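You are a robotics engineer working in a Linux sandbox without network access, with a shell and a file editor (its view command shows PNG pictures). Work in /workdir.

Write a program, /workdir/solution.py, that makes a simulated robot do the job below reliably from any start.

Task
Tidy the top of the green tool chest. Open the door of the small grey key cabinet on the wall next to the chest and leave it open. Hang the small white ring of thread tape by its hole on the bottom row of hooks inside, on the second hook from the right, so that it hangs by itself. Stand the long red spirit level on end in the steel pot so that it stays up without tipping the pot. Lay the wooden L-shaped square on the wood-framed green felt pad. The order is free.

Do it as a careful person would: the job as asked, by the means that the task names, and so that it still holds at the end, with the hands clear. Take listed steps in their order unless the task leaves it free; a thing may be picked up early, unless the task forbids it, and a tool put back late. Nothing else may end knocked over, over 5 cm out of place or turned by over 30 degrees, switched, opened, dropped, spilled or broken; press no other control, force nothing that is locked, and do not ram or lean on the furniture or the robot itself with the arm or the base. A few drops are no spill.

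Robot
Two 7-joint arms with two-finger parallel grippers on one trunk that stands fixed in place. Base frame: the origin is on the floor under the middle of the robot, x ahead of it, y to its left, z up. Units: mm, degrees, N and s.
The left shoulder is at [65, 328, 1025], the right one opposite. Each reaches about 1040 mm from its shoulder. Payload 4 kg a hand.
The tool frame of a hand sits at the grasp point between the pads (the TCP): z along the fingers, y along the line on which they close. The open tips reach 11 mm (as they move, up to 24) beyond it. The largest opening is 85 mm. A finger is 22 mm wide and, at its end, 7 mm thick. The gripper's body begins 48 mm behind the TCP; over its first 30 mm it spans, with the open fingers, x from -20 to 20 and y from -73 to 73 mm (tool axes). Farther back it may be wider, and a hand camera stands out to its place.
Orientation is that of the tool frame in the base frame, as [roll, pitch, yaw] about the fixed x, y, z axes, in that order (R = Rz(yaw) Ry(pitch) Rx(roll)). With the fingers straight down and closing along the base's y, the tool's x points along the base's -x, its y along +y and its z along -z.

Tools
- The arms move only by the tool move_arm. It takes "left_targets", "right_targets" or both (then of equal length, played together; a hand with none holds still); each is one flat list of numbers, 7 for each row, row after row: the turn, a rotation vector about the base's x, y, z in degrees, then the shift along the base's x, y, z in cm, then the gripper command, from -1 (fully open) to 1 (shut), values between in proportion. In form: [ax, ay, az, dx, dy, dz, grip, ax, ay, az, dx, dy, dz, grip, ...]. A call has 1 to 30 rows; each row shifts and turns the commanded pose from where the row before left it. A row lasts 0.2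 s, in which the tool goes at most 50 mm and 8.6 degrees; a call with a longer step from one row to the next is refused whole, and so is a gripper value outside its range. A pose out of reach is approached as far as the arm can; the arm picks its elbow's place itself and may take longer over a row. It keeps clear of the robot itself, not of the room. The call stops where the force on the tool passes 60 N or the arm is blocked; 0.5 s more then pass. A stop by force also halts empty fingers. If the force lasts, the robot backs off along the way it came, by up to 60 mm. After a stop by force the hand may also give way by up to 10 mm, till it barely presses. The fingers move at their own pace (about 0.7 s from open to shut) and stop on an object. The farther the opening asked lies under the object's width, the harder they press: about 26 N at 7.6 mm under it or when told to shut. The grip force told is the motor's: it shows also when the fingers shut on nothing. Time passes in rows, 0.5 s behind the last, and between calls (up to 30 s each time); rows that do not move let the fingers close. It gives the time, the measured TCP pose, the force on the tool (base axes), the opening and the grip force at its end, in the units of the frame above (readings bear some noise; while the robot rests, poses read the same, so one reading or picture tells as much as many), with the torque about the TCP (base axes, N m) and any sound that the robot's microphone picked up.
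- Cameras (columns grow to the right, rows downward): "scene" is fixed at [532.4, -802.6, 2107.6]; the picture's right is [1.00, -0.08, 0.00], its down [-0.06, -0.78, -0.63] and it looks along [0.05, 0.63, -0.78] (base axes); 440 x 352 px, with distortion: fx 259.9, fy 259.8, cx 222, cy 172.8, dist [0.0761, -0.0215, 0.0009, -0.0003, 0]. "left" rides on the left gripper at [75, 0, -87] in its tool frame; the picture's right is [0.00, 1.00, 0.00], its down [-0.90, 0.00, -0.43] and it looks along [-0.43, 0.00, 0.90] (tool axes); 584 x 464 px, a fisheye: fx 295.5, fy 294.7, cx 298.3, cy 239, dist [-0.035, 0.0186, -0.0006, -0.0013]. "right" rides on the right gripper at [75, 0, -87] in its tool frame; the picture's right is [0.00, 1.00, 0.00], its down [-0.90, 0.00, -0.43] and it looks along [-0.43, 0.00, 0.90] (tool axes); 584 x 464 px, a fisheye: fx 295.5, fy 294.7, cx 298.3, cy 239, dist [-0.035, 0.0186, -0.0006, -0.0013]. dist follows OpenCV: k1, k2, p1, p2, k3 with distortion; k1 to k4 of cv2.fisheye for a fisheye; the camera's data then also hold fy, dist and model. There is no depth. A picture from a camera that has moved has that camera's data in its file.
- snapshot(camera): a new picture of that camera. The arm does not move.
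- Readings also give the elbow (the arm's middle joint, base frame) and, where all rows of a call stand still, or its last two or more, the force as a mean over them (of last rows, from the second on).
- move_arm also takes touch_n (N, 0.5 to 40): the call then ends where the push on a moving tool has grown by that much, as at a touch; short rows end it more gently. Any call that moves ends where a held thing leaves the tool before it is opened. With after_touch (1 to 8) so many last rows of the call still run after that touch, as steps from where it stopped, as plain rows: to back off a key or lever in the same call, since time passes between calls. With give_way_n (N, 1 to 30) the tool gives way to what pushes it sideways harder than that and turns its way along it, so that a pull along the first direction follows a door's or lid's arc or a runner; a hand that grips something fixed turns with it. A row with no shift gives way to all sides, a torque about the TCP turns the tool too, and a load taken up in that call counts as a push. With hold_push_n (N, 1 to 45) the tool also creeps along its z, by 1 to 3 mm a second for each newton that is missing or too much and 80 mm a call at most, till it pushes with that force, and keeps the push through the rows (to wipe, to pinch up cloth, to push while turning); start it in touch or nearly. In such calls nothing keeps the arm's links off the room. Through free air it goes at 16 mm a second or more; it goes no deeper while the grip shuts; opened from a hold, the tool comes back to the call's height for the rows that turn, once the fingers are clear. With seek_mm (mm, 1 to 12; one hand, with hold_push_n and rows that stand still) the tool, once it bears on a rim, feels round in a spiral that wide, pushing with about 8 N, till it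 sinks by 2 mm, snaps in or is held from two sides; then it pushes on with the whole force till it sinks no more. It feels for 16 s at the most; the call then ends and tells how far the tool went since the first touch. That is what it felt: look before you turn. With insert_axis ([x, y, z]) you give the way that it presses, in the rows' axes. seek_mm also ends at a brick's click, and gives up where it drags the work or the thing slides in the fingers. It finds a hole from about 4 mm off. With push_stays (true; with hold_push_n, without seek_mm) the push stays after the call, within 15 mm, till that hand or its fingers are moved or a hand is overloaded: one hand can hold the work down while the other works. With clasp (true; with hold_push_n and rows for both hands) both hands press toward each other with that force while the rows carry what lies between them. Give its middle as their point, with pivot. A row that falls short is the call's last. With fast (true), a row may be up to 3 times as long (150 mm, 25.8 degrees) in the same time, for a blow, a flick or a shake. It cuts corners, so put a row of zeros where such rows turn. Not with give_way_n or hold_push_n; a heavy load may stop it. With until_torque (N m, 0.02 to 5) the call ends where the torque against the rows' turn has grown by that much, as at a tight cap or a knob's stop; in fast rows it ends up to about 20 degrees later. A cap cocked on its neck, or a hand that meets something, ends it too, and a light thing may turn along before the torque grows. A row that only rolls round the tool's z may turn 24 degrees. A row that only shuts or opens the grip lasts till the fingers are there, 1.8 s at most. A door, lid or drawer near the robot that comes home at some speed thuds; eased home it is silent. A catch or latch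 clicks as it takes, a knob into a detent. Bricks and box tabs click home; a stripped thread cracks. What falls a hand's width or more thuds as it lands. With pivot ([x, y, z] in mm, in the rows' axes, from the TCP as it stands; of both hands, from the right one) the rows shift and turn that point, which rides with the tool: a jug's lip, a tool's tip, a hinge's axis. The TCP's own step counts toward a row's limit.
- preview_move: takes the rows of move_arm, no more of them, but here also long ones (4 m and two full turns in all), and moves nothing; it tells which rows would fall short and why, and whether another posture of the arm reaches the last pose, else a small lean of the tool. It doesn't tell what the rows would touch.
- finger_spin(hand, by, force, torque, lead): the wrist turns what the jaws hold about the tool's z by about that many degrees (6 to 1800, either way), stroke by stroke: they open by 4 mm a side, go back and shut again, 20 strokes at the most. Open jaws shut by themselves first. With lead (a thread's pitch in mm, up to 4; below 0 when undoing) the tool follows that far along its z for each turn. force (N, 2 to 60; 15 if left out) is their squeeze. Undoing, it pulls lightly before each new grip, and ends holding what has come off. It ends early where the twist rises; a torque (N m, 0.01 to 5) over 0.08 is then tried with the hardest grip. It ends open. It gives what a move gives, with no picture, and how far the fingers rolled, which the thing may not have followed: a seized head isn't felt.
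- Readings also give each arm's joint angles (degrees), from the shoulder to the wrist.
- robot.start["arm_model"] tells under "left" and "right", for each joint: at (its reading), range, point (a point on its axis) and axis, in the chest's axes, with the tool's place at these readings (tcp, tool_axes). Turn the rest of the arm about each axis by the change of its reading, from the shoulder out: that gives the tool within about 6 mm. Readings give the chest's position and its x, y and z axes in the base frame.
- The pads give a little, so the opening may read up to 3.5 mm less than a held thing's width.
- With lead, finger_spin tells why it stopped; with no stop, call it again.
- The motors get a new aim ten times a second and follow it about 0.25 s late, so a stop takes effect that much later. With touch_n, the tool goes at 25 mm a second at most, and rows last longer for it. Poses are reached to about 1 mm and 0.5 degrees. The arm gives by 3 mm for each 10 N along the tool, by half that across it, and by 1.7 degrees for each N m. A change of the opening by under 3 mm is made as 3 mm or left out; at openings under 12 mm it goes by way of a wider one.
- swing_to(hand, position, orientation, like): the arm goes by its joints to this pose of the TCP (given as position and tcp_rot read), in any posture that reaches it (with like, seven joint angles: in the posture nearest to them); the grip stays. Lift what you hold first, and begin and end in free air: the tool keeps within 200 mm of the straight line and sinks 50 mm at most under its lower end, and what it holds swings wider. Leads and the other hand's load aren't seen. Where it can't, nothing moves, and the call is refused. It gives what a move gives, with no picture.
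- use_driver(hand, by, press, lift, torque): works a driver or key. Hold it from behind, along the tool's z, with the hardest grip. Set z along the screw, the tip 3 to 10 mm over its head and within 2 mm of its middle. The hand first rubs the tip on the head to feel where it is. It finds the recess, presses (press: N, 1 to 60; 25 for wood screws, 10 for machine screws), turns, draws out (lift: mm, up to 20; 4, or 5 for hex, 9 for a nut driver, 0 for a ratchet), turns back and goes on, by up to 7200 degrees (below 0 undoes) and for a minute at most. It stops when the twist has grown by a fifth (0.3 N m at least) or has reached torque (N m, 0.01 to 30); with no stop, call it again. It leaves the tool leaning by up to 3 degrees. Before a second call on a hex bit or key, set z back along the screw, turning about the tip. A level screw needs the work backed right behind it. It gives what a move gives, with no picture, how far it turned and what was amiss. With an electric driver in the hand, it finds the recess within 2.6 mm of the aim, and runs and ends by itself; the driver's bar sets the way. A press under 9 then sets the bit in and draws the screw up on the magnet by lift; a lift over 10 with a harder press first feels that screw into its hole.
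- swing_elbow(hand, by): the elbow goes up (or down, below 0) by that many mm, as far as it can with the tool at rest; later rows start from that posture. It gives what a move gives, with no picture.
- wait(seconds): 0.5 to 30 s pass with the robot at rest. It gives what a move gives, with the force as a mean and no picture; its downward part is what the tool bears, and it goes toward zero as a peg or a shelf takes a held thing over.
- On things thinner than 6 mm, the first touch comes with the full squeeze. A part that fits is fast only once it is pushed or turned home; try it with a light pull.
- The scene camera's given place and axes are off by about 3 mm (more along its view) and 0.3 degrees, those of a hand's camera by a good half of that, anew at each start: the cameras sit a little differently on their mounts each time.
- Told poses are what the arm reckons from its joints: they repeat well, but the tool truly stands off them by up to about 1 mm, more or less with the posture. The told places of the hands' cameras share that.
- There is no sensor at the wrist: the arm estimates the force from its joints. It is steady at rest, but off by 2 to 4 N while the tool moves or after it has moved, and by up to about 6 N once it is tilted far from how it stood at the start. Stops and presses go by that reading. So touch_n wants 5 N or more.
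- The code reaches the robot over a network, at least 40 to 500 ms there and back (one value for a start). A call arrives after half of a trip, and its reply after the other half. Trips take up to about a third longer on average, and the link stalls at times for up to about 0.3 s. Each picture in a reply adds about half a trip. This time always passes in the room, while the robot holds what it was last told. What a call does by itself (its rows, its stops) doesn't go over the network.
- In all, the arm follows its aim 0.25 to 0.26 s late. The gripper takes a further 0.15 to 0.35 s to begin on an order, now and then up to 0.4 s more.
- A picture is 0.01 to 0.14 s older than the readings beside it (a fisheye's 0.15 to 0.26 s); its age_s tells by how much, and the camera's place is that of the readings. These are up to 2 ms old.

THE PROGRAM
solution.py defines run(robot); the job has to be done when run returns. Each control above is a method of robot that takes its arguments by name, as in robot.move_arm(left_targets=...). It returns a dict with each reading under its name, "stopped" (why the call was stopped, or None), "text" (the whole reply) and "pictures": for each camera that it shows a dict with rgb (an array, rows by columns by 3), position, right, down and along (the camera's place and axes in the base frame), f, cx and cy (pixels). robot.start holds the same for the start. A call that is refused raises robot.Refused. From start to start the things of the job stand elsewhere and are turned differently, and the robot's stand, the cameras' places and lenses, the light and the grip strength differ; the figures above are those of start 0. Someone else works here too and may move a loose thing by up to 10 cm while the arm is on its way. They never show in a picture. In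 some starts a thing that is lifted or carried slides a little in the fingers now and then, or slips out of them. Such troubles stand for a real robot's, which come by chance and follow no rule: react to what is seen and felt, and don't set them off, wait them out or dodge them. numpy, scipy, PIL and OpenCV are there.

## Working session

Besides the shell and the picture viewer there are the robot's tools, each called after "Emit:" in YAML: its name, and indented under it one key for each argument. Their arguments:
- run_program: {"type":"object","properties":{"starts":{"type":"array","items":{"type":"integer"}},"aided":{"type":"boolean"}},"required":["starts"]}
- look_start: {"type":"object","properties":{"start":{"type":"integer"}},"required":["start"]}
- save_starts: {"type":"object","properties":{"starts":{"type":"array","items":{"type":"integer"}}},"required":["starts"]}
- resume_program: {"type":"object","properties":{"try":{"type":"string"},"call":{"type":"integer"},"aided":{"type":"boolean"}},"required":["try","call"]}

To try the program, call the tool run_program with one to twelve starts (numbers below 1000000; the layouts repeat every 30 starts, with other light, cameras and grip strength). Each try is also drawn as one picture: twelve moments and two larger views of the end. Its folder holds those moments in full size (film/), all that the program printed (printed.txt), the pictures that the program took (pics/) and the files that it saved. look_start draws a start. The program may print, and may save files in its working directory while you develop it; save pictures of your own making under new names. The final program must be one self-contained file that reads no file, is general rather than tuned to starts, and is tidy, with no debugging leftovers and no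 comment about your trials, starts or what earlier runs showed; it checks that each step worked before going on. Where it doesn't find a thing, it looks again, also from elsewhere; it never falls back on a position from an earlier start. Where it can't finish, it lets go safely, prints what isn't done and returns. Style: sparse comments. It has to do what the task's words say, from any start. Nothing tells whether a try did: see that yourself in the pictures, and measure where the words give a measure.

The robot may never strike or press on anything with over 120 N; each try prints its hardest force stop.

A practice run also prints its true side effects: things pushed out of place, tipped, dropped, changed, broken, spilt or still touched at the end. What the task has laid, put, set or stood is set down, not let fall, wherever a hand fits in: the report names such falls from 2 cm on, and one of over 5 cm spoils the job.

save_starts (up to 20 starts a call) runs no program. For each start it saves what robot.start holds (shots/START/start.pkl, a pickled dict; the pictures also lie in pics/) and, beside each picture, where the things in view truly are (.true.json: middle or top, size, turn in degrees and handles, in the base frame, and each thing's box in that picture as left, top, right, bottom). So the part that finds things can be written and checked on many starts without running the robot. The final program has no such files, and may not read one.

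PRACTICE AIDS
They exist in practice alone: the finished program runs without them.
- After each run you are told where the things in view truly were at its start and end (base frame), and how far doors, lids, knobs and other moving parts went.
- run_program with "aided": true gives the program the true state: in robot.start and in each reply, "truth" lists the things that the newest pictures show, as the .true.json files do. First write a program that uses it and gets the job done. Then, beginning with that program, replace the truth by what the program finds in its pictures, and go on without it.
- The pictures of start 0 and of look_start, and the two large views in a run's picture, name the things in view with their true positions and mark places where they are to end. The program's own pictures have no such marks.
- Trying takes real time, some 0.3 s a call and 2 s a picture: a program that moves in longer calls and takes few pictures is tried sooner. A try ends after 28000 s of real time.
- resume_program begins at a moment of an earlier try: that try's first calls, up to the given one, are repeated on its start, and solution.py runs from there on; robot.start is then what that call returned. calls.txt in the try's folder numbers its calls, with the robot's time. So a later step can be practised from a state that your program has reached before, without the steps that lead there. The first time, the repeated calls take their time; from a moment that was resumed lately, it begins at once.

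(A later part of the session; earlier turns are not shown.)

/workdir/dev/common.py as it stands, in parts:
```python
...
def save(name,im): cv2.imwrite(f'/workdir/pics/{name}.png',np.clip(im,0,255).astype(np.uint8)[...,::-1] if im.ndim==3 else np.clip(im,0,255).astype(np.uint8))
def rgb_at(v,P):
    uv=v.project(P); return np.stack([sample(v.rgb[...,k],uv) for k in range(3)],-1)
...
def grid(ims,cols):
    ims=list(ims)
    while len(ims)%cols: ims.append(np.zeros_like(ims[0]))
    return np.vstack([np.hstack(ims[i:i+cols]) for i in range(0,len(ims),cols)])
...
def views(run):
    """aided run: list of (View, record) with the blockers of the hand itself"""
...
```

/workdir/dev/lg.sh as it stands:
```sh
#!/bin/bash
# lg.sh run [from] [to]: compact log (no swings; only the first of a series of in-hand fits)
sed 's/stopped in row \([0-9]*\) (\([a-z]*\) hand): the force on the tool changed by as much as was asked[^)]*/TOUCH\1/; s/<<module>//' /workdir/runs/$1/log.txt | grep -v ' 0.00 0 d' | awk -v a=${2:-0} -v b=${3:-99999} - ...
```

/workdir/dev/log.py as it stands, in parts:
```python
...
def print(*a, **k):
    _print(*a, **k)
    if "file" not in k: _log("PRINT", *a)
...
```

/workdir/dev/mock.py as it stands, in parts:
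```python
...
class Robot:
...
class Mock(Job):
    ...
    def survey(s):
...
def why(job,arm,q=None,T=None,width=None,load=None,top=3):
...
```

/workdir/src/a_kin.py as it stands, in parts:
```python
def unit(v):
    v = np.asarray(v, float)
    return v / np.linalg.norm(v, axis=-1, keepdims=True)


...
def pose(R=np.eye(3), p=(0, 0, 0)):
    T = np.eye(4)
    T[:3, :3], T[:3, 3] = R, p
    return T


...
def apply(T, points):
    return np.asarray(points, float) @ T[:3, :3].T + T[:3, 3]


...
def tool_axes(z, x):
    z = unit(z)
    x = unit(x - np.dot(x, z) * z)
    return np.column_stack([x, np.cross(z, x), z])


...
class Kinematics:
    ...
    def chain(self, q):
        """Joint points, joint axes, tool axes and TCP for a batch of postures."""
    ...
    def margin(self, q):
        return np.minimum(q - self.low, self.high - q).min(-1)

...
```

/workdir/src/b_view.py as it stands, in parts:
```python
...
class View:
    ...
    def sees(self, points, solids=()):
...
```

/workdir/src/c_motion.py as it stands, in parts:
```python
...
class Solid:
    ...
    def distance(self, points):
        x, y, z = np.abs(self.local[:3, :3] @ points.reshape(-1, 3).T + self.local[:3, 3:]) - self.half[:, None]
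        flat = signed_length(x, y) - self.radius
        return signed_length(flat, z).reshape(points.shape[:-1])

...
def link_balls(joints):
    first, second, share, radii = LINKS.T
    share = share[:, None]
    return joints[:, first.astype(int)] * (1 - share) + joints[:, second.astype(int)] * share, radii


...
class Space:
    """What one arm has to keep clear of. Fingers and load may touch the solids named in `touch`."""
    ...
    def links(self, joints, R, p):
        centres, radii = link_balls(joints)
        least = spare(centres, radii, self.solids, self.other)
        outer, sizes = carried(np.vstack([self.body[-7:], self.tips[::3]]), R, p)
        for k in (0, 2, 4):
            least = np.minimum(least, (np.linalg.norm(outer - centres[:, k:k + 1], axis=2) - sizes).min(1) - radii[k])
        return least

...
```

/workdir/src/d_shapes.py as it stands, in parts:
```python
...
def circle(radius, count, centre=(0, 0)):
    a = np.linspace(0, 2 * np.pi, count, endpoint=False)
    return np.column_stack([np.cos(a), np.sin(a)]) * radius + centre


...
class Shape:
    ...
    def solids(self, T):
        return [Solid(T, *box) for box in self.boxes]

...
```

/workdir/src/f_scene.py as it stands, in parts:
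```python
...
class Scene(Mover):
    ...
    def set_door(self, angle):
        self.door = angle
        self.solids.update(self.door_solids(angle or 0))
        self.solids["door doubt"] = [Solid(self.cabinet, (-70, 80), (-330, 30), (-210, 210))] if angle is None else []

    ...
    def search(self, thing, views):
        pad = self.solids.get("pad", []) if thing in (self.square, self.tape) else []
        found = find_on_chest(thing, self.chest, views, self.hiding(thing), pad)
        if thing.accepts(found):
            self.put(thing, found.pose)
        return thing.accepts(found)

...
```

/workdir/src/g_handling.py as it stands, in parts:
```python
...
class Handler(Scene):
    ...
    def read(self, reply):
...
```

```bash
cd /workdir; cat dev/sh.py; cat dev/common.py | head -120; dev/lg.sh 017_start19 283 304 1 | cut -c1-200; python3 dev/sh.py 017_start19 77 83 88
```

```text
"""sh.py run calls...: pictures with the true poses (green=found) of held things and pot"""
exec(open('/workdir/dev/common.py').read())
ims=[]; calls=list(map(int,sys.argv[2:]))
for v,r in views(sys.argv[1]):
    if r['call'] in calls:
        items=[]
        for a in r['arms'].values():
            k=a['load']
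            if k in r['true']: items.append((globals()[k.upper()],pose((a['tcp']@a['nominal'])[:3,:3],r['true'][k]['centre'])))
        for k in ('pot','pad'):
            if k in r['true']: items.append((globals()[k.upper()],flat_pose(*r['true'][k]['centre'],r['true'][k]['yaw'])))
        ims.append(overlay(v,items,k=1.2,gain=1.3))
save('m',grid(ims,min(len(ims),2)))
import sys,pickle,json,os,glob,time
for _f in sorted(glob.glob('/workdir/src/*.py')): exec(compile(open(_f).read(),_f,'exec'))
np.set_printoptions(precision=1,suppress=True,linewidth=170)
def start(s): return pickle.load(open(f'/workdir/shots/{s%30}/start.pkl','rb'))
def truth(s):
    T={}
    for c in ['scene','left','right']:
        for t in json.load(open(f'/workdir/shots/{s%30}/pics/000_{c}.true.json'))['things']: T.setdefault(t['name'],t)
    return T
def true_room(s):
    k=truth(s)['key cabinet door']; p=np.array(k['pivot']); d=np.array(k['centre'])-p
    yaw=round((np.degrees(np.arctan2(d[1],d[0]))+87)/45)*45
    R=turn(UP,yaw); r=R.T@p; r=np.array([np.round((r[0]-40)/50)*50+40,np.round((r[1]+21)/50)*50-21,0])
    return pose(R,R@r)
NAMES={'tape':'thread tape','level':'spirit level','pot':'stick pot','square':'clamping square','pad':'felted display panel'}
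def true_poses(s):
    T=truth(s); out={}
    for k,n in NAMES.items():
        if n in T: out[k]=flat_pose(*T[n]['centre'],T[n]['yaw'])
    if 'tape' not in out: out['tape']=true_room(s)@pose(p=(-180,-439,968))
    out['level']=out['level']@pose(turn([1,0,0],90))
    return out
def pic(f):
    f=f if f.startswith('/') else '/workdir/runs/'+f
    f=f.replace('.png','')
    d=json.load(open(f+'.json')); d['rgb']=cv2.imread(f+'.png')[:,:,::-1].copy(); return d
CAM=pose(np.column_stack([[0,1,0],unit([-.9026,0,-.4305]),unit([-.4305,0,.9026])]),[75,0,-87])
_cal={}
def hview(f,width=85):
    p=pic(f); v=View(p); v.raw=p['rgb']; v.tcp=v.pose@inv(CAM)
    if v.fisheye:
        f0=f if f.startswith('/') else '/workdir/runs/'+f
        f0=os.path.dirname(f0)+'/000_'+('left' if 'left' in os.path.basename(f0) else 'right')
        if f0 not in _cal and os.path.exists(f0+'.png'):
            u=View(pic(f0)); t=u.pose@inv(CAM)
            _cal[f0]=apply(inv(t),fit(FINGERS,t,[u],(5,5,5,0,0,0),axes=t[:3,:3],spans=(5,4,3,2,1,1))[0][:3,3])
        v.pose[:3,3]-=v.tcp[:3,:3]@_cal.get(f0,np.zeros(3))
        v.blockers=hand_solids(v.tcp,width)
    return v
def save(name,im): cv2.imwrite(f'/workdir/pics/{name}.png',np.clip(im,0,255).astype(np.uint8)[...,::-1] if im.ndim==3 else np.clip(im,0,255).astype(np.uint8))
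def rgb_at(v,P):
    uv=v.project(P); return np.stack([sample(v.rgb[...,k],uv) for k in range(3)],-1)
def ortho(v,F,o,du,dv,nu,nv):
    return rgb_at(v,apply(F,np.array(o,float)+np.arange(nu)[None,:,None]*np.array(du,float)+np.arange(nv)[:,None,None]*np.array(dv,float)))
def grid(ims,cols):
    ims=list(ims)
    while len(ims)%cols: ims.append(np.zeros_like(ims[0]))
    return np.vstack([np.hstack(ims[i:i+cols]) for i in range(0,len(ims),cols)])
def overlay(v,items,k=1.5,gain=1.0,solids=(),crop=None):
    im=cv2.resize(np.clip(v.rgb*gain,0,255).astype(np.uint8),None,fx=k,fy=k,interpolation=cv2.INTER_CUBIC)
    for shape,T in items:
        P,n,f,ok=find_edges(shape,T,v,solids,2)
        if not len(P): continue
        for uv,o,d in zip(v.project(P),ok,f):
            cv2.circle(im,tuple(np.round((uv+.5)*k-.5).astype(int)),1,(0,255,0) if o and abs(d)<1.3 else (0,160,255) if o else (255,0,255),-1)
    if crop is not None:
        c=(v.project(crop[0])*k).astype(int); w,h=crop[1:]
        im=np.pad(im,((2000,2000),(2000,2000),(0,0)))[c[1]-h//2+2000:c[1]+h//2+2000,c[0]-w//2+2000:c[0]+w//2+2000]
    return im
def views(run):
    """aided run: list of (View, record) with the blockers of the hand itself"""
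    recs=[]
    with open(f'/workdir/runs/{run}/views.pkl','rb') as f:
        while True:
            try: recs.append(pickle.load(f))
            except EOFError: break
    files=sorted(glob.glob(f'/workdir/runs/{run}/pics/*.png'),key=lambda f:int(os.path.basename(f).split('_')[0]))[3:]
    assert len(files)==len(recs),(len(files),len(recs))
    out=[]
    for fn,r in zip(files,recs):
        a=r['arms'][r['cam']]; v=View(pic(fn)); v.eye-=a['tcp'][:3,:3]@a['lens']; v.blockers=hand_solids(a['tcp'],a['opening']); v.file=fn
        for n,b in r['arms'].items():
            if n!=r['cam']: v.blockers+=hand_solids(b['tcp'],b['opening'])
        r['true']={k:t for k,n in NAMES.items() for t in r['truth'] if t['name']==n}; r['arm']=a; r['run']=run
        out.append((v,r))
    return out
[283.1 c128] PIC 128 left picture<take
[283.1 c128] TRUE held level in tool [ 1.9 -0.4 4.5] [ 800. 305. 1060.] 90.0 18
[283.1 c128] fit LEVEL measure_grip<take 1.00 34 d [ 1.5 1.1 -4.5] [0.8 0. 0.3]
[283.1 c128] grip level [-1.1 -0. 5.1] [ -90. 0.8 -180. ]
[283.1 c128] PLAN carry<stand_level left 26 [ 680.3 401.2 1338.1] [ -0. -89.2 130. ] 
[291.2 c129] sw l [ 2 50 31 28 -38 81 88] off 2 elbow 2 o 22.1 
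[294.4 c130] sw l [ -8 43 -5 34 -17 67 78] off 1 elbow 2 o 22.1 
[296.8 c131] sw l [-17 48 -38 41 -1 55 68] off 1 elbow 2 o 22.1 
[299.4 c132] sw l [-27 53 -72 47 16 42 58] off 2 elbow 3 o 22.1 
[301.4 c133] sw l [ -45 63 -107 58 23 44 49] off 24 elbow 57 o 22.1 stopped (left hand): the arm was blocked; the commanded pose is now the measured one
[301.4 c133] PRINT stand_level: the left arm was stopped on its way (stopped (left hand): the arm was blocked; the commanded pose is now the measured one)
[301.4 c133] PLAN carry<stand_level left 7 [ 680.3 401.2 1338.1] [ -0. -89.2 130. ] 
[303.1 c134] sw l [ -63 73 -121 68 29 49 42] off 34 elbow 165 o 22.1 stopped (left hand): the arm was blocked (forearm on something outside); the commanded pose is n
[303.1 c134] PRINT stand_level: the left arm was stopped on its way (stopped (left hand): the arm was blocked (forearm on something outside); the commanded pose is n
[303.1 c134] PLAN carry<stand_level left 8 [ 680.3 401.2 1338.1] [ -0. -89.2 130. ] 
```

View /workdir/pics/m.png

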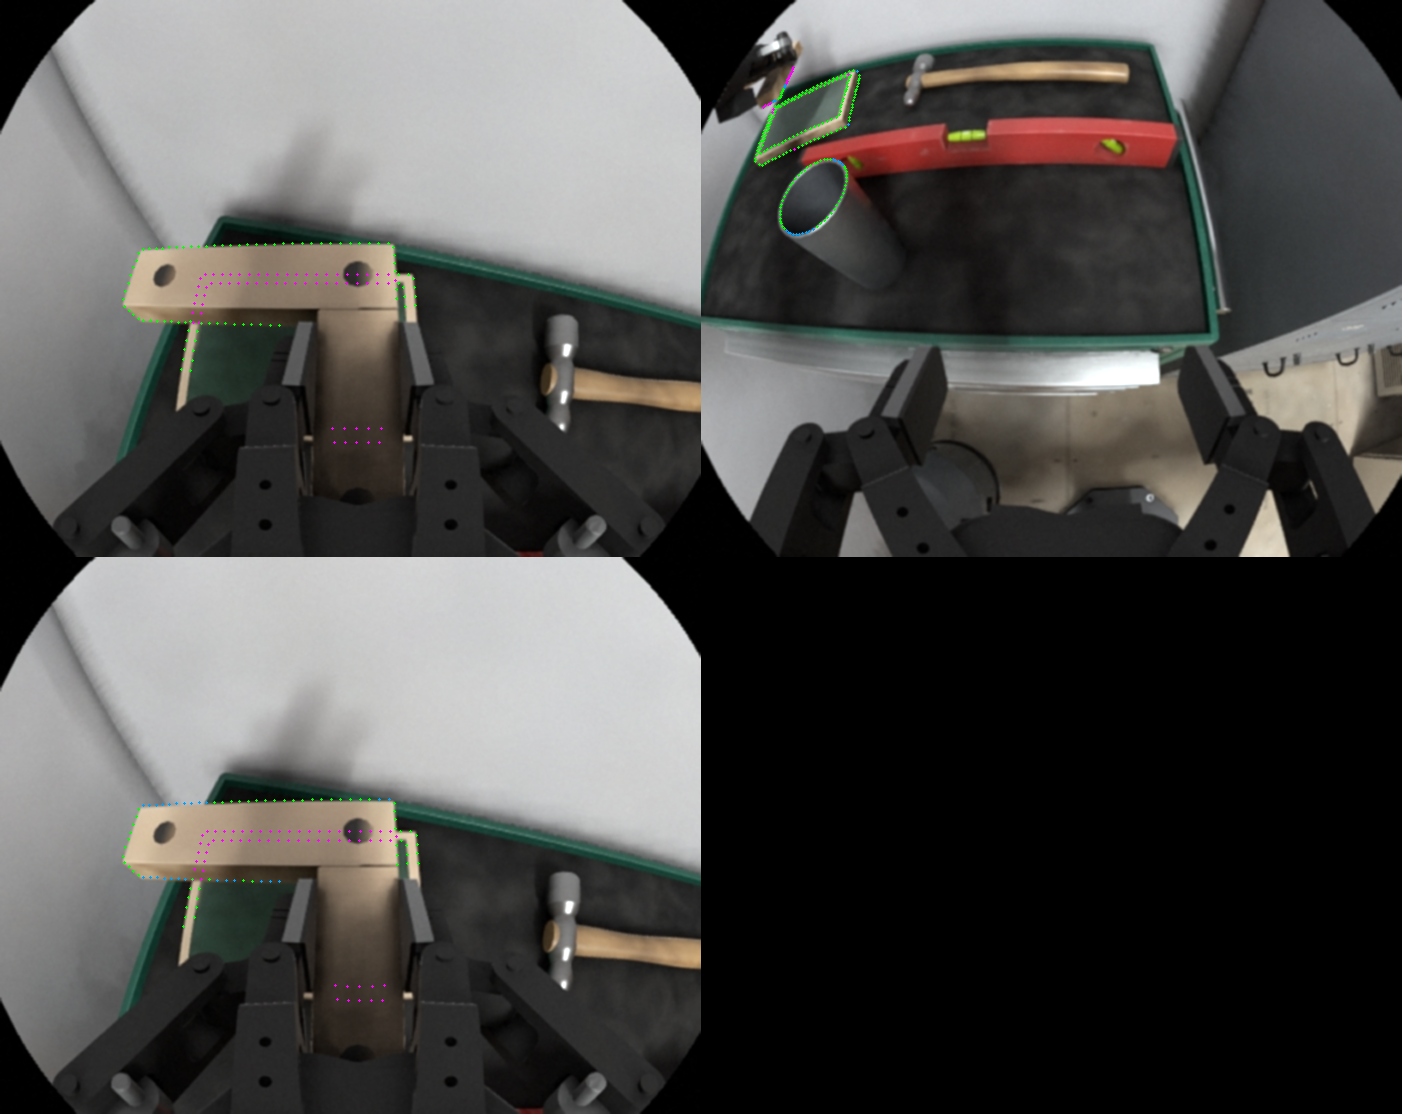

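```bash
cd /workdir; grep -E "door|cabinet" runs/017_start19/log.txt | cut -c1-140 | head -20; grep -n "swing_to" runs/017_start19/calls.txt | sed -n '1,2p' | cut -c1-300; sed -n 128,136p runs/017_start19/calls.txt | cut -c1-400; ls runs/017_start19; cat dev/mock.py
```

```text
[  0.0 c0]   cabinet [ 287.7  803.1 1480. ] [-0.  -0.  89.6]
[ 12.8 c5]   cabinet [ 268.7  787.4 1480. ] [-0.  -0.  90.2]
[ 12.8 c5] PLAN cabinet_views<find_cabinet left 11 [ 434.4  513.7 1436.6] [ -0.  -82.7 -86.6] 
[ 34.7 c13]   PIC 13 left picture<cabinet_views
[ 34.7 c13]   cabinet [ 270.9  790.7 1479. ] [-0.  -0.  90.1]
[ 39.1 c14]   mv l grip<pull_door 3 [0. 0. 0.] p [ 434.6  513.8 1436.7] F [ 0.1 -0.4  0.6] o 62.4 
[ 39.1 c14] PLAN pull_door<open_door left 28 [ 523.6  687.2 1443. ] [-90.   -0.    0.1] 
[ 48.5 c18]   mv l pull_door<open_door 1 [-0.9 -0.3  0.1] p [ 522.7  686.8 1443.3] F [ 1.3 -1.1 -1.1] o 62.4 
[ 52.1 c19]   mv l pull_door<open_door 3 [ 0.7 70.4 -0.3] p [ 522.9  757.2 1443.5] F [-0.3 -0.3 -0.4] o 62.4 
[ 54.1 c20]   mv l grip<pull_door 3 [0. 0. 0.] p [ 522.8  757.  1444. ] F [ 1.8 -0.9  4.4] o 33.3 
[ 60.9 c21]   mv l pull_door<open_door 30 [-211.  -220.6   -1. ] p [ 313.5  535.4 1444.4] F [ 2.7 -2.1  4. ] o 33.3 
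[ 63.9 c22]   mv l pull_door<open_door 10 [-108.9    5.     0. ] p [ 203.2  539.6 1444.1] F [ 2.1 -4.1  3.8] o 33.3 
[ 66.2 c23]   mv l grip<pull_door 3 [0. 0. 0.] p [ 203.2  539.6 1444.1] F [ 1.6 -0.8 -0.1] o 61.9 
[ 68.0 c24]   mv l pull_door<open_door 5 [-67.  -20.3  -0.1] p [ 135.7  521.  1441.3] F [ 1.1  0.2 -1.5] o 61.9 
[ 68.0 c24] PLAN cabinet_views<open_door left 16 [ 436.   516.7 1435.6] [ -0.  -82.7 -86.7] 
[ 86.6 c31]   PIC 31 left picture<cabinet_views
[ 86.6 c31]     fit LEAF measure_door<open_door 1.00 56 d [-1.  -0.4 -0. ] [0.  0.  5.8]
[ 86.6 c31]   door 99.15605870946646
[ 86.6 c31]     fit HOOK_RAILS measure_hooks<open_door 0.76 421 d [-1.2  2.2  0.7] [0. 0. 0.]
[ 86.6 c31]   cabinet [ 269.7  793.  1479.6] [-0.  -0.  90.1]
1:1 4.6 s swing_to
2:2 8.1 s swing_to
128 283.3 s snapshot
129 291.2 s swing_to
130 294.4 s swing_to
131 296.8 s swing_to
132 299.4 s swing_to
133 301.4 s swing_to
134 303.1 s swing_to
135 304.6 s swing_to
136 306.4 s swing_to
calls.txt
film
film.png
log.txt
pics
printed.txt
solution.py
views.pkl
"""Kinematic mock: perfect perception, real planning. usage: mock.py starts... [-v] [-m seed (move things)]"""
exec(open('/workdir/dev/common.py').read())
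VERB='-v' in sys.argv
class Refused(Exception): pass
class Robot:
    Refused=Refused
    def __init__(s,n):
        s.start=start(n); s.job=None; s.calls=0; s.t=0; s.open={'left':85.,'right':85.}; s.least={}
        s.q={a:np.array(s.start[a+'_joint angles']) for a in ('left','right')}
    def reply(s,stopped=None):
        s.calls+=1; r={'stopped':stopped}
        for a in s.job.arms:
            T=a.kin.forward(s.q[a.name]); r[a.name+'_joint angles']=s.q[a.name]; r[a.name+'_position']=T[:3,3]
            r[a.name+'_tcp_rot']=roll_pitch_yaw(T[:3,:3]); r[a.name+'_opening']=s.open[a.name]
        return r
    def wait(s,seconds): s.t+=seconds; return s.reply()
    def swing_to(s,hand,position,orientation,like):
        s.t+=1+.045*np.abs(s.q[hand]-like).max(); s.q[hand]=np.array(like); return s.reply()
    def move_arm(s,left_targets=None,right_targets=None,touch_n=None):
        a=s.job.arms[left_targets is None]; rows=np.reshape(left_targets or right_targets,(-1,7)); T=a.kin.forward(s.q[a.name])
        w=(1-rows[0,6])/2*85; stop=None
        s.open[a.name]=w if w>0 else s.job.expect
        for r in rows:
            T=pose(Rotation.from_rotvec(r[:3],degrees=True).as_matrix()@T[:3,:3],T[:3,3]+10*r[3:6]); s.t+=.2
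            s.q[a.name]=a.kin.track(s.q[a.name],T)[0][0]
            if touch_n==5 and T[2,3]<s.job.floor: stop='touch'; break
        return s.reply(stop)
class Mock(Job):
    def __init__(s,r,n):
        r.job=s; s.n=n; super().__init__(r); s.expect=33; s.log=[]
    def picture(s,arm): s.robot.t+=.8; return True
    def survey(s):
        s.set_chest(true_room(s.n)@pose(p=(-391,-559,960))); P=true_poses(s.n)
        s.solids['clutter']=[Solid(s.chest,(-345,345),(-235,235),(0,140))]
        g=s.chest_views()
        assert next(g,None), 'no chest view'
        if '-m' in sys.argv:
            rng=np.random.default_rng(int(sys.argv[sys.argv.index('-m')+1])*100+s.n); th={t.name:t for t in s.things}
            ham=[Solid(s.chest,(-290,28),(-198,-82),(0,32))]
            for k in rng.permutation(list(P)):
                for _ in range(30):
                    a=rng.uniform(0,360); T=shifted(P[k],turn(UP,a)[:,0]*rng.uniform(40,100)); T[:3,:3]=turn(UP,rng.uniform(-25,25))@T[:3,:3]
                    pts=apply(T,th[k].shape.edges[:,0]); pts[:,2]=968; L=apply(inv(s.chest),pts)
                    if abs(L[:,0]).max()<330 and abs(L[:,1]).max()<218 and min(so.distance(pts).min() for so in ham+[x for j in P if j!=k for x in th[j].shape.solids(P[j])])>12: P[k]=T; break
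        for t in s.things: s.put(t,P[t.name])
        s.solids['clutter']=[Solid(s.chest,(-290,28),(-198,-82),(0,32))]
    def find_cabinet(s): assert next(s.cabinet_views(),None); s.door=0; s.set_cabinet(s.cabinet)
    def measure_door(s,v): return s.door
    def measure_hooks(s,v): return True
    def measure_grip(s,*a): pass
    def confirm(s,*a,**k): pass
    def locate(s,t): t.sure=True
    def check_tape(s,v): pass
    check_level=check_tape
    def check_square(s,v): s.square.placed=True; s.log.append('hy%.0f'%np.abs(apply(inv(s.pad.pose)@s.square.pose,SQUARE.edges[:,0]))[:,1].max())
    def lower(s,arm,at): s.floor=at[2,3]; super().lower(arm,at)
    def seize(s,thing,p,*a):
        g=p.stroke.grasp; s.expect=g.width; z=(thing.pose@inv(g.grip))[:3,:3]
        s.log.append(f'{thing.name}[t{np.degrees(np.arcsin(z[2,0])):.0f} l{g.lean}]' if thing is not s.pot else f'POT{np.linalg.norm(p.stroke.goal-thing.pose[:3,3]):.0f}'); return super().seize(thing,p,*a)
    def travel(s,plan):
        who=sys._getframe(1).f_code.co_name; t=s.robot.t
        a=super().travel(plan); s.log.append(f'{who[:4]}:{a.name[0]}{plan.cost:.0f}' + (f'({s.robot.t-t:.0f}s)' if VERB else '')); return a
    def park(s,arm,*a):
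        q=arm.q; super().park(arm,*a)
        if (q!=arm.q).any(): s.log.append('P'+arm.name[0])
    def drive(s,arm,goals):
        try: super().drive(arm,goals)
        except Trouble:
            sp=s.present_space(arm); sp.other=s.other(arm).balls()
            print('NOWAY',arm.name,arm.q,sp(arm.q),why(s,arm,arm.q),'->',goals[0],sp(goals),why(s,arm,goals[0])); raise
    def attempt(s,step,tries): return super().attempt(step,2)
    def set_aside(s,arm): s.log.append('ASIDE'); super().set_aside(arm)
def why(job,arm,q=None,T=None,width=None,load=None,top=3):
    out=[]; width=width or arm.opening
    if q is not None:
        J,_,R,p=arm.kin.chain(q); parts={'link':link_balls(J)}
    else: R,p=T[None,:3,:3],T[None,:3,3]; parts={}
    parts['body']=carried(gripper_balls(width),R,p); parts['fing']=carried(finger_balls(width),R,p)
    if arm.load: parts['load']=carried(arm.load.balls_at(arm.load.grip),R,p)
    ob=job.other(arm).balls()
    for n,(c,r) in parts.items():
        for k,g in job.solids.items():
            for i,so in enumerate(g):
                d=so.distance(c[0])-r; out.append((round(d.min(),1),f'{n}{d.argmin()}',f'{k}{i}'))
        d=cdist(c[0],ob[:,:3])-r[:,None]-ob[:,3]; i,k=np.unravel_index(d.argmin(),d.shape); out.append((round(d.min(),1),f'{n}{i}',f'other{k}'))
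    return [(float(a),b,c) for a,b,c in sorted(out)[:top]]
if __name__=='__main__':
    args=sys.argv[1:]
    if '-m' in args: del args[args.index('-m'):args.index('-m')+2]
    for n in [int(a) for a in args if a[0]!='-']:
        t=time.time(); r=Robot(n); j=Mock(r,n); print(n,end=' '); j.run(); print('    ',' '.join(j.log),f'| calls {r.calls} sim {r.t:.0f} cpu {time.time()-t:.0f}',flush=True)
```

```bash
cd /workdir; export OMP_NUM_THREADS=1 OPENBLAS_NUM_THREADS=1; cat > dev/t38.py <<'E'
__name__='x'
exec(open('/workdir/dev/mock.py').read())
r=Robot(19); j=Mock(r,19); j.survey(); j.set_door(99.)
V=views('017_start19'); rec=[x for v,x in V if x['call']==141][0]
a=j.arms[0]; print(rec['arms']['left']['q'], rec['arms']['right']['q'])
j.arms[1].q=np.array([x for v,x in V if x['call']==128][0]['arms']['right']['q'])
a.opening=22
A=np.array([-27,53,-72,47,16,42,58.]);B=np.array([-45,63,-107,58,23,44,49.]);C=np.array([-63,73,-121,68,29,49,42.])
for q in list(np.linspace(A,B,5))+list(np.linspace(B,C,3))+[rec['arms']['left']['q']]:
    J=a.kin.chain(q)[0][0]; print(q,why(j,a,q,top=2),'elbow',apply(inv(j.cabinet),J[3]),'wrist',apply(inv(j.cabinet),J[5]))
print(apply(inv(j.cabinet),a.kin.shoulder))
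E
python3 dev/t38.py; ls runs/017_start19/film
```

```text
[-47.2  57.1 -87.6  61.3  -8.9  42.8  67.2] [ -99.5  -36.1 -104.6   56.1  -37.4   68.4    0.2]
[-27.  53. -72.  47.  16.  42.  58.] [(32.6, 'link3', 'leaf0'), (118.8, 'link4', 'knob0')] elbow [-300.3  -80.7 -197.2] wrist [-401.5 -368.2 -119.9]
[-31.5  55.5 -80.8  49.8  17.8  42.5  55.8] [(34.2, 'link3', 'leaf0'), (123.9, 'link4', 'knob0')] elbow [-271.5  -76.  -211.7] wrist [-377.3 -358.5 -123.1]
[-36.   58.  -89.5  52.5  19.5  43.   53.5] [(30.6, 'link4', 'leaf0'), (129.5, 'link4', 'knob0')] elbow [-242.7  -68.  -226.8] wrist [-350.5 -344.  -121.7]
[-40.5  60.5 -98.2  55.2  21.2  43.5  51.2] [(27.3, 'link4', 'leaf0'), (138.0, 'link4', 'knob0')] elbow [-214.5  -56.8 -242.5] wrist [-320.8 -324.5 -116.4]
[ -45.   63. -107.   58.   23.   44.   49.] [(27.5, 'link4', 'leaf0'), (147.1, 'link4', 'room5')] elbow [-187.2  -42.5 -258.7] wrist [-288.2 -299.3 -108.1]
[ -45.   63. -107.   58.   23.   44.   49.] [(27.5, 'link4', 'leaf0'), (147.1, 'link4', 'room5')] elbow [-187.2  -42.5 -258.7] wrist [-288.2 -299.3 -108.1]
[ -54.    68.  -114.    63.    26.    46.5   45.5] [(44.7, 'link4', 'leaf0'), (96.8, 'link4', 'room5')] elbow [-137.6   -5.4 -292.2] wrist [-215.8 -261.6 -127.5]
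[ -63.   73. -121.   68.   29.   49.   42.] [(45.1, 'link5', 'leaf0'), (59.7, 'link4', 'room5')] elbow [ -96.    42.5 -326.9] wrist [-148.1 -207.5 -143.6]
[-47.2  57.1 -87.6  61.3  -8.9  42.8  67.2] [(-16.2, 'link4', 'leaf0'), (106.5, 'link4', 'knob0')] elbow [-195.5  -18.2 -221.3] wrist [-287.8 -308.5 -143.5]
[-459.9  211.1 -455.2]
00_0s.png
01_30s.png
02_52s.png
03_80s.png
04_109s.png
05_138s.png
06_163s.png
07_212s.png
08_264s.png
09_330s.png
10_388s.png
11_475s.png
```

```bash
cd /workdir; cat runs/*/log.txt | grep " sw " | wc -l; for r in runs/*/log.txt; do grep -B1 -E " sw .*elbow ([2-9][0-9]|[0-9]{3}) " $r | cut -c1-110 | sed 's/  */ /g'; done | head -70; cat runs/*/log.txt | grep REFUSED | cut -c1-260 | sed 's/  */ /g' | head -20
```

```text
715
[162.9 c77] PLAN take<lay_square right 40 [ 484.5 -257. 1051.2] [-180. -55. -39.4] tilt 55 lean 0
[166.1 c78] sw l [-121 -89 -113 115 -68 -45 18] off 4 elbow 22 o 66.3 
[ 54.5 c20] sw r [-101 -58 -26 59 126 -92 -117] off 1 elbow 2 o 62.0 
[ 56.3 c21] sw r [-112 -50 -29 82 112 -93 -108] off 7 elbow 45 o 62.0 
[ 58.2 c22] sw r [-118 -45 -37 96 84 -89 -104] off 21 elbow 118 o 62.0 
[ 58.2 c22] REFUSED swing_to it found no way there; nothing moved [-116.9 -35.7 -45.9 109.6 59.1 -76.5 
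[ 60.2 c23] sw r [-108 -35 -44 103 79 -72 -100] off 6 elbow 34 o 62.0 
[ 62.0 c24] sw r [-117 -36 -46 110 59 -77 -95] off 7 elbow 42 o 62.0 
[ 32.1 c13] sw r [-135 -11 -115 88 51 -18 -20] off 3 elbow 7 o 62.3 
[ 35.4 c14] sw r [-138 -33 -96 70 92 -22 -38] off 12 elbow 40 o 62.3 
--
[ 54.9 c21] PLAN cabinet_views<open_door right 9 [ 614.5 -336.3 1434.8] [ 0. -82.7 -176.7] 
[ 57.4 c22] sw r [ -99 -64 -36 70 113 -87 -127] off 9 elbow 41 o 62.1 
[ 59.8 c23] sw r [-104 -52 -34 102 86 -99 -128] off 6 elbow 30 o 62.1 
[ 61.9 c24] sw r [-119 -47 -33 105 66 -94 -127] off 27 elbow 156 o 62.1 
[ 64.3 c25] sw r [-110 -35 -54 105 57 -60 -93] off 10 elbow 64 o 62.1 
--
[ 68.8 c28] PLAN take<hang_tape right 46 [ 694.6 -611.4 1058.8] [180. -20. 12.] tilt 20 lean 0
[ 72.7 c29] sw r [-117 -22 -48 100 74 -52 -98] off 7 elbow 29 o 85.1 
[ 28.7 c8] sw l [-107 -9 -87 64 57 85 -63] off 4 elbow 11 o 85.1 
[ 30.3 c9] sw l [-111 -16 -92 70 61 83 -72] off 6 elbow 20 o 85.1 
--
[ 80.4 c28] sw l [-112 -19 -40 37 -4 40 -13] off 1 elbow 3 o 61.9 
[ 85.3 c29] sw l [-128 -65 -50 82 -1 51 -44] off 71 elbow 271 o 61.9 
--
[129.3 c48] sw l [ 34 50 89 94 -13 0 -19] off 2 elbow 1 o 53.5 
[134.1 c49] sw l [ 26 70 110 113 -33 -28 -12] off 62 elbow 327 o 53.5 
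--
[299.4 c132] sw l [-27 53 -72 47 16 42 58] off 2 elbow 3 o 22.1 
[301.4 c133] sw l [ -45 63 -107 58 23 44 49] off 24 elbow 57 o 22.1 stopped (left hand): the arm w
--
[301.4 c133] PLAN carry<stand_level left 7 [ 680.3 401.2 1338.1] [ -0. -89.2 130. ] 
[303.1 c134] sw l [ -63 73 -121 68 29 49 42] off 34 elbow 165 o 22.1 stopped (left hand): the arm 
--
[303.1 c134] PLAN carry<stand_level left 8 [ 680.3 401.2 1338.1] [ -0. -89.2 130. ] 
[304.6 c135] sw l [ -63 73 -121 68 29 49 42] off 36 elbow 160 o 22.1 stopped (left hand): the arm 
--
[304.6 c135] PLAN carry<stand_level left 8 [ 680.3 401.2 1338.1] [ -0. -89.2 130. ] 
[306.4 c136] sw l [ -63 73 -121 68 29 49 42] off 38 elbow 157 o 22.1 stopped (left hand): the arm 
--
[468.1 c221] sw r [-113 -7 -111 22 -42 59 -32] off 5 elbow 6 o 61.9 
[469.6 c222] sw l [ -63 73 -121 68 29 49 42] off 43 elbow 151 o 22.1 stopped (left hand): the arm 
--
[469.6 c222] PLAN carry<stand_level left 9 [ 680.1 401.3 1338.1] [ -0. -89.2 130. ] 
[471.3 c223] sw l [ -55 65 -103 65 8 46 56] off 22 elbow 72 o 22.1 stopped (left hand): the arm w
--
[471.3 c223] PLAN carry<stand_level left 9 [ 680.1 401.3 1338.1] [ -0. -89.2 130. ] 
[473.0 c224] sw l [ -55 66 -104 66 8 47 57] off 24 elbow 71 o 22.1 stopped (left hand): the arm w
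--
[473.0 c224] PLAN carry<stand_level left 9 [ 680.1 401.3 1338.1] [ -0. -89.2 130. ] 
[475.2 c225] sw l [ -56 66 -102 66 3 47 57] off 28 elbow 69 o 22.1 stopped (left hand): the arm w
[242.3 c118] PLAN watch_pot<stand_level left 31 [ 630.9 -21.1 1187.2] [180. -74.4 -20. ] 
[245.4 c119] sw l [-109 -89 -78 101 43 -20 -129] off 8 elbow 23 o 66.5 
[247.8 c120] sw l [ -97 -71 -60 104 60 -63 -126] off 13 elbow 86 o 66.5 
--
[268.4 c130] PLAN watch_pot<stand_level left 26 [ 648.5 38.3 1143. ] [ -0. -89.2 140. ] 
[271.7 c131] sw l [-118 -70 -83 118 21 -97 -86] off 3 elbow 21 o 66.5 
[ 88.2 c32] sw r [-122 -48 -19 47 93 -94 -18] off 1 elbow 3 o 62.5 
[ 90.9 c33] sw r [-115 -42 -46 69 71 -86 -58] off 12 elbow 60 o 62.5 
[ 90.9 c33] REFUSED swing_to it found no way there; nothing moved [-107.2 -37. -73.2 92.1 48.5 -79.1 
[ 92.7 c34] sw r [-107 -36 -64 81 66 -78 -76] off 7 elbow 43 o 62.5 
[ 92.7 c34] REFUSED swing_to it found no way there; nothing moved [-107.2 -37. -73.2 92.1 48.5 -79.1 
[ 94.1 c35] sw r [-105 -34 -72 86 60 -75 -85] off 8 elbow 52 o 62.5 
[ 95.3 c36] sw r [-107 -37 -73 92 48 -79 -97] off 15 elbow 101 o 62.5 
[ 28.4 c8] sw r [ 73 33 93 80 -102 71 62] off 4 elbow 18 o 85.1 
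[ 30.9 c9] sw r [ 83 37 105 91 -131 67 84] off 14 elbow 88 o 85.1 
--
[ 78.7 c28] sw l [ 70 33 51 52 56 68 -48] off 0 elbow 1 o 62.0 
[ 81.5 c29] sw l [ 69 50 58 31 54 88 -70] off 52 elbow 71 o 62.0 
--
[ 18.5 c5] REFUSED swing_to it found no way there; nothing moved [-143.7 18.9 -138.2 109.6 38.2 -13.9 -25.8]
[104.3 c42] REFUSED swing_to it found no way there; nothing moved [-42.3 46.3 -42.4 85. 42.3 -69.3 17. ]
[106.6 c43] REFUSED swing_to it found no way there; nothing moved [-42.3 46.3 -42.4 85. 42.3 -69.3 17. ]
[386.5 c183] REFUSED swing_to it found no way there; nothing moved [ 38.6 37.2 96.1 92.6 87. -1.2 -96.2]
[ 38.1 c17] REFUSED swing_to it found no way there; nothing moved [ 31.3 27.8 19. 86.3 44.5 -65.6 -52.5]
[ 18.0 c5] REFUSED swing_to it found no way there; nothing moved [-143.7 18.9 -138.2 109.6 38.2 -13.9 -25.8]
[ 58.2 c22] REFUSED swing_to it found no way there; nothing moved [-116.9 -35.7 -45.9 109.6 59.1 -76.5 -94.7]
[100.8 c42] REFUSED swing_to it found no way there; nothing moved [-28.4 30.3 -12.5 87.1 35.8 -52.6 -16.5]
[104.2 c44] REFUSED swing_to it found no way there; nothing moved [-18.8 38.8 0. 86.1 27.4 -83.2 -3.1]
[202.0 c99] REFUSED swing_to it found no way there; nothing moved [ 16.6 77.6 138.8 64.3 161.7 -85.7 -40.6]
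[204.0 c100] REFUSED swing_to it found no way there; nothing moved [ 16.6 77.6 138.8 64.3 161.7 -85.7 -40.6]
[ 20.9 c7] REFUSED swing_to it found no way there; nothing moved [-135. 10.3 -135.3 105.3 13.3 -15.2 -6. ]
[ 26.8 c7] REFUSED swing_to it found no way there; nothing moved [-117.8 -28.9 -101.7 81.4 68.8 79.8 -89.4]
[ 26.8 c7] REFUSED swing_to it found no way there; nothing moved [-110.9 -15.7 -92.1 69.6 61.2 83.2 -71.8]
[ 30.3 c9] REFUSED swing_to it found no way there; nothing moved [-117.8 -28.9 -101.7 81.4 68.8 79.8 -89.4]
[126.2 c51] REFUSED swing_to it found no way there; nothing moved [-137.5 -84.1 -74.5 46.6 65.7 -4.6 -126.6]
[179.8 c80] REFUSED swing_to it found no way there; nothing moved [ 28.6 50.3 57.2 43.9 76.1 -27.8 -116.7]
[375.2 c182] REFUSED swing_to it found no way there; nothing moved [20.2 27.7 29.4 44.9 17.3 25.7 64. ]
[ 90.9 c33] REFUSED swing_to it found no way there; nothing moved [-107.2 -37. -73.2 92.1 48.5 -79.1 -97.1]
[ 92.7 c34] REFUSED swing_to it found no way there; nothing moved [-107.2 -37. -73.2 92.1 48.5 -79.1 -97.1]
```

```bash
cd /workdir; export OMP_NUM_THREADS=1 OPENBLAS_NUM_THREADS=1; cat > dev/t39.py <<'E'
__name__='x'
exec(open('/workdir/dev/mock.py').read())
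import re
r=Robot(0); j=Mock(r,0); K={'l':j.arms[0].kin,'r':j.arms[1].kin}
print(K['l'].low,K['l'].high)
rows=[]
for f in sorted(glob.glob('/workdir/runs/*/log.txt')):
    prev=None
    for line in open(f):
        m=re.search(r' sw ([lr]) \[(.*?)\] off (\d+) elbow (\d+) o \S+ (.*)',line)
        if m and not m[5].strip():
            h=m[1]; q=np.array(m[2].split(),float); k=K[h]
            J,_,R,p=k.chain(q); c,rad=link_balls(J)
            tr=[ (s.distance(c[0])-rad).min() for s in j.solids['trunk']]
            sink=dev=np.nan
            if prev and prev[0]==h:
                P=k.chain(np.linspace(prev[1],q,20))[3]; sink=min(P[0,2],P[-1,2])-P[:,2].min()
                u=unit(P[-1]-P[0]); dev=np.linalg.norm(np.cross(P-P[0],u),axis=1).max()
            el=J[0,3]*[1,1 if h=='l' else -1,1]
            sp=Space(k,{},None,62.); own=sp.links(J,R,p)[0]
            rows.append((int(m[4]),int(m[3]),*tr,sink,dev,k.margin(q),*el,own,h=='l',*q)); prev=(h,q)
        elif ' mv ' in line and 'grip<' not in line: prev=None
A=np.array(rows,float); np.set_printoptions(precision=0)
print('elb off | beam mast head | sink dev margin | elbow xyz | own left | q')
for a in A[np.argsort(-A[:,0])][:26]: print(a[:2],a[2:5],a[5:8],a[8:11],a[11:13],a[13:])
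for lo,hi in ((-100,40),(40,70),(70,100),(100,130),(130,160),(160,200),(200,900)):
    m=(A[:,3]>=lo)&(A[:,3]<hi); print('mast',lo,hi,m.sum(),np.percentile(A[m,0],[50,90,100]) if m.any() else '')
E
python3 dev/t39.py
```

```text
[-175. -126. -175.    2. -175. -117. -175.] [175. 126. 175. 145. 175. 117. 175.]
elb off | beam mast head | sink dev margin | elbow xyz | own left | q
[434.  97.] [215. 154. 313.] [26. 40. 22.] [ 273.  -33. 1022.] [60.  1.] [  62.   90.  153.   90.   51.  -88. -148.]
[327.  62.] [244. 233. 382.] [ 0. 37. 32.] [ 423.  168. 1163.] [60.  1.] [ 26.  70. 110. 113. -33. -28. -12.]
[271.  71.] [251. 168. 282.] [ 0. 67. 47.] [ 290.   23. 1198.] [60.  1.] [-128.  -65.  -50.   82.   -1.   51.  -44.]
[201.  37.] [235.  79. 283.] [ 0.  8. 45.] [ 153.  -69. 1122.] [60.  1.] [  79.   76.  125.   87.   78.  -63. -130.]
[156.  27.] [273. 137. 136.] [ 0. 11. 23.] [ 205.   56. 1309.] [60.  0.] [-119.  -47.  -33.  105.   66.  -94. -127.]
[118.  21.] [275. 131. 125.] [ 2. 12. 28.] [ 195.   62. 1320.] [60.  0.] [-118.  -45.  -37.   96.   84.  -89. -104.]
[101.  15.] [282.  73.  61.] [ 0.  0. 38.] [ 126.   80. 1357.] [60.  0.] [-107.  -37.  -73.   92.   48.  -79.  -97.]
[88. 14.] [282.  52.  54.] [ 0.  9. 44.] [ 105.   76. 1357.] [60.  0.] [  83.   37.  105.   91. -131.   67.   84.]
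[86. 13.] [242.  42. 246.] [ 0. 27. 41.] [ 100.  -68. 1157.] [60.  1.] [ -97.  -71.  -60.  104.   60.  -63. -126.]
[71. 52.] [269. 117. 146.] [ 0.  8. 29.] [ 185.   29. 1291.] [60.  1.] [ 69.  50.  58.  31.  54.  88. -70.]
[64. 10.] [284.  88.  57.] [ 0. 10. 40.] [ 136.   97. 1367.] [60.  0.] [-110.  -35.  -54.  105.   57.  -60.  -93.]
[60. 12.] [278. 118. 104.] [ 0. 11. 31.] [ 174.   69. 1334.] [60.  0.] [-115.  -42.  -46.   69.   71.  -86.  -58.]
[52.  8.] [285.  65.  44.] [ 0.  1. 42.] [ 113.   95. 1370.] [60.  0.] [-105.  -34.  -72.   86.   60.  -75.  -85.]
[45.  7.] [270. 108. 108.] [ 0.  6. 24.] [ 176.   27. 1293.] [60.  0.] [-112.  -50.  -29.   82.  112.  -93. -108.]
[43.  7.] [283.  74.  56.] [ 0.  3. 39.] [ 125.   86. 1362.] [60.  0.] [-107.  -36.  -64.   81.   66.  -78.  -76.]
[42.  7.] [284. 119.  77.] [ 0.  3. 35.] [ 167.  103. 1363.] [60.  0.] [-117.  -36.  -46.  110.   59.  -77.  -95.]
[41.  9.] [252.  52. 132.] [nan nan 30.] [ 113.  -46. 1206.] [60.  0.] [ -99.  -64.  -36.   70.  113.  -87. -127.]
[40. 12.] [286. 190. 121.] [ 0.  4. 37.] [ 226.  164. 1374.] [60.  0.] [-138.  -33.  -96.   70.   92.  -22.  -38.]
[39. 14.] [242. 170. 319.] [nan nan 39.] [ 294.    5. 1156.] [60.  1.] [  56.   71.   93.   54.   90.  -22. -136.]
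[34.  6.] [284.  80.  53.] [ 0.  5. 42.] [ 129.   95. 1367.] [60.  0.] [-108.  -35.  -44.  103.   79.  -72. -100.]
[30.  6.] [267.  72. 115.] [10. 15. 18.] [ 134.    5. 1281.] [60.  0.] [-104.  -52.  -34.  102.   86.  -99. -128.]
[29.  7.] [294. 125.  42.] [ 0. 10. 45.] [ 127.  182. 1413.] [60.  0.] [-117.  -22.  -48.  100.   74.  -52.  -98.]
[28.  5.] [231.  93. 323.] [ 0. 54. 24.] [ 178.  -67. 1099.] [60.  1.] [  75.   79.   86.  111.   98.  -93. -136.]
[27.  5.] [266.  84. 147.] [ 0. 48. 56.] [ 148.    1. 1273.] [60.  1.] [ 77.  53.  91.  89.  61. -30. -92.]
[23.  8.] [210.  94. 396.] [nan nan 37.] [ 187.  -71. 1026.] [60.  1.] [-109.  -89.  -78.  101.   43.  -20. -129.]
[22.  4.] [216. 144. 403.] [nan nan 30.] [ 264.  -38. 1026.] [60.  1.] [-121.  -89. -113.  115.  -68.  -45.   18.]
mast -100 40 6 [6. 7. 7.]
mast 40 70 11 [ 8. 86. 88.]
mast 70 100 27 [ 11.  51. 201.]
mast 100 130 41 [ 7. 29. 71.]
mast 130 160 77 [  7.  16. 434.]
mast 160 200 124 [  4.  12. 271.]
mast 200 900 329 [  3.   8. 327.]
```

```bash
cd /workdir; python3 -c "
import cv2,numpy as np
a=[cv2.imread('runs/017_start19/film/'+f) for f in ('08_264s.png','09_330s.png')]
print(a[0].shape)
cv2.imwrite('pics/m.png',np.hstack([cv2.resize(x,None,fx=800/x.shape[1],fy=800/x.shape[1],interpolation=cv2.INTER_CUBIC) for x in a]))"
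```

```text
(400, 640, 3)
```

View /workdir/pics/m.png

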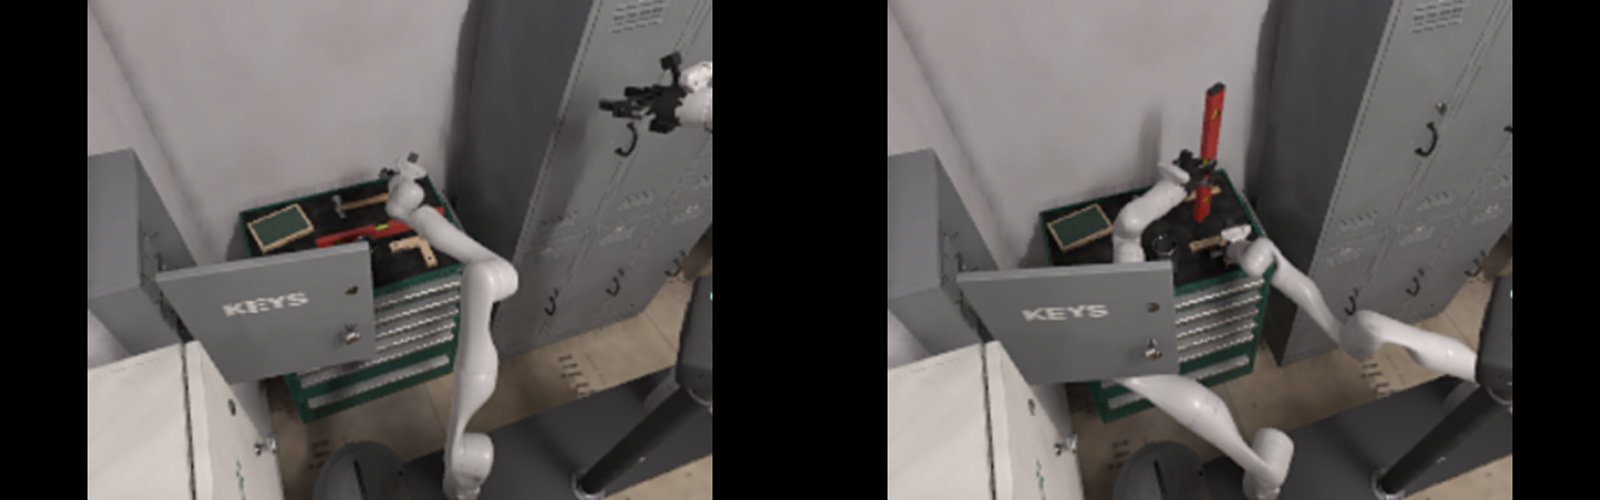

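```bash
cd /workdir; export OMP_NUM_THREADS=1 OPENBLAS_NUM_THREADS=1; cat > dev/t40.py <<'E'
__name__='x'
exec(open('/workdir/dev/mock.py').read())
r=Robot(0); j=Mock(r,0); K={'left':j.arms[0].kin,'right':j.arms[1].kin}
c=[]
for run in sorted(os.listdir('runs')):
    if not os.path.exists(f'runs/{run}/views.pkl'): continue
    try: V=views(run)
    except Exception as e: continue
    for v,x in V:
        o='left' if x['cam']=='right' else 'right'; J,A,_,_=K[o].chain(x['arms'][o]['q'])
        for k in (3,5):
            d=J[0,k]-v.eye
            if unit(d)@v.pose[:3,2]>.6 and v.sees(J[0,k][None])[0]: c.append((k,abs(unit(d)@A[0,k]),np.linalg.norm(d),v,J,A,run,x['call']))
print(len(c),[sum(a[0]==k for a in c) for k in (3,5)])
ims=[]
def draw(k,v,J,A):
    R=tool_axes(J[0,k]-v.eye,A[0,k]); g=np.arange(-190,190,1.0)
    P=J[0,k]+g[None,:,None]*R[:,0]+g[:,None,None]*R[:,1]
    im=np.clip(rgb_at(v,P)*1.1,0,255).astype(np.uint8).copy(); D=np.linalg.norm(J[0,k]-v.eye)
    cs,rs=link_balls(J)
    for cc,rr in zip(cs[0],rs):
        l=(cc-v.eye)@R
        if l[2]>100: cv2.circle(im,(int(l[0]*D/l[2]+190),int(l[1]*D/l[2]+190)),int(rr*D/l[2]),(255,0,0),1)
    for t in (-100,-50,0,50,100): cv2.circle(im,(190+t,190),2,(0,200,0),-1)
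    return im
for k in (3,5):
    seen=[]
    for a in sorted([a for a in c if a[0]==k],key=lambda a:a[1]+a[2]/1500):
        if all(np.linalg.norm(a[3].eye-e)>60 for e in seen) and len(seen)<4:
            seen.append(a[3].eye); print(k,round(a[1],2),round(a[2]),a[6],a[7]); ims.append(draw(k,*a[3:6]))
save('m',grid(ims,4))
E
python3 dev/t40.py
```

```text
7 [0, 7]
5 0.03 277 017_start3 228
5 0.43 379 017_start8 142
5 0.88 310 017_start8 227
```

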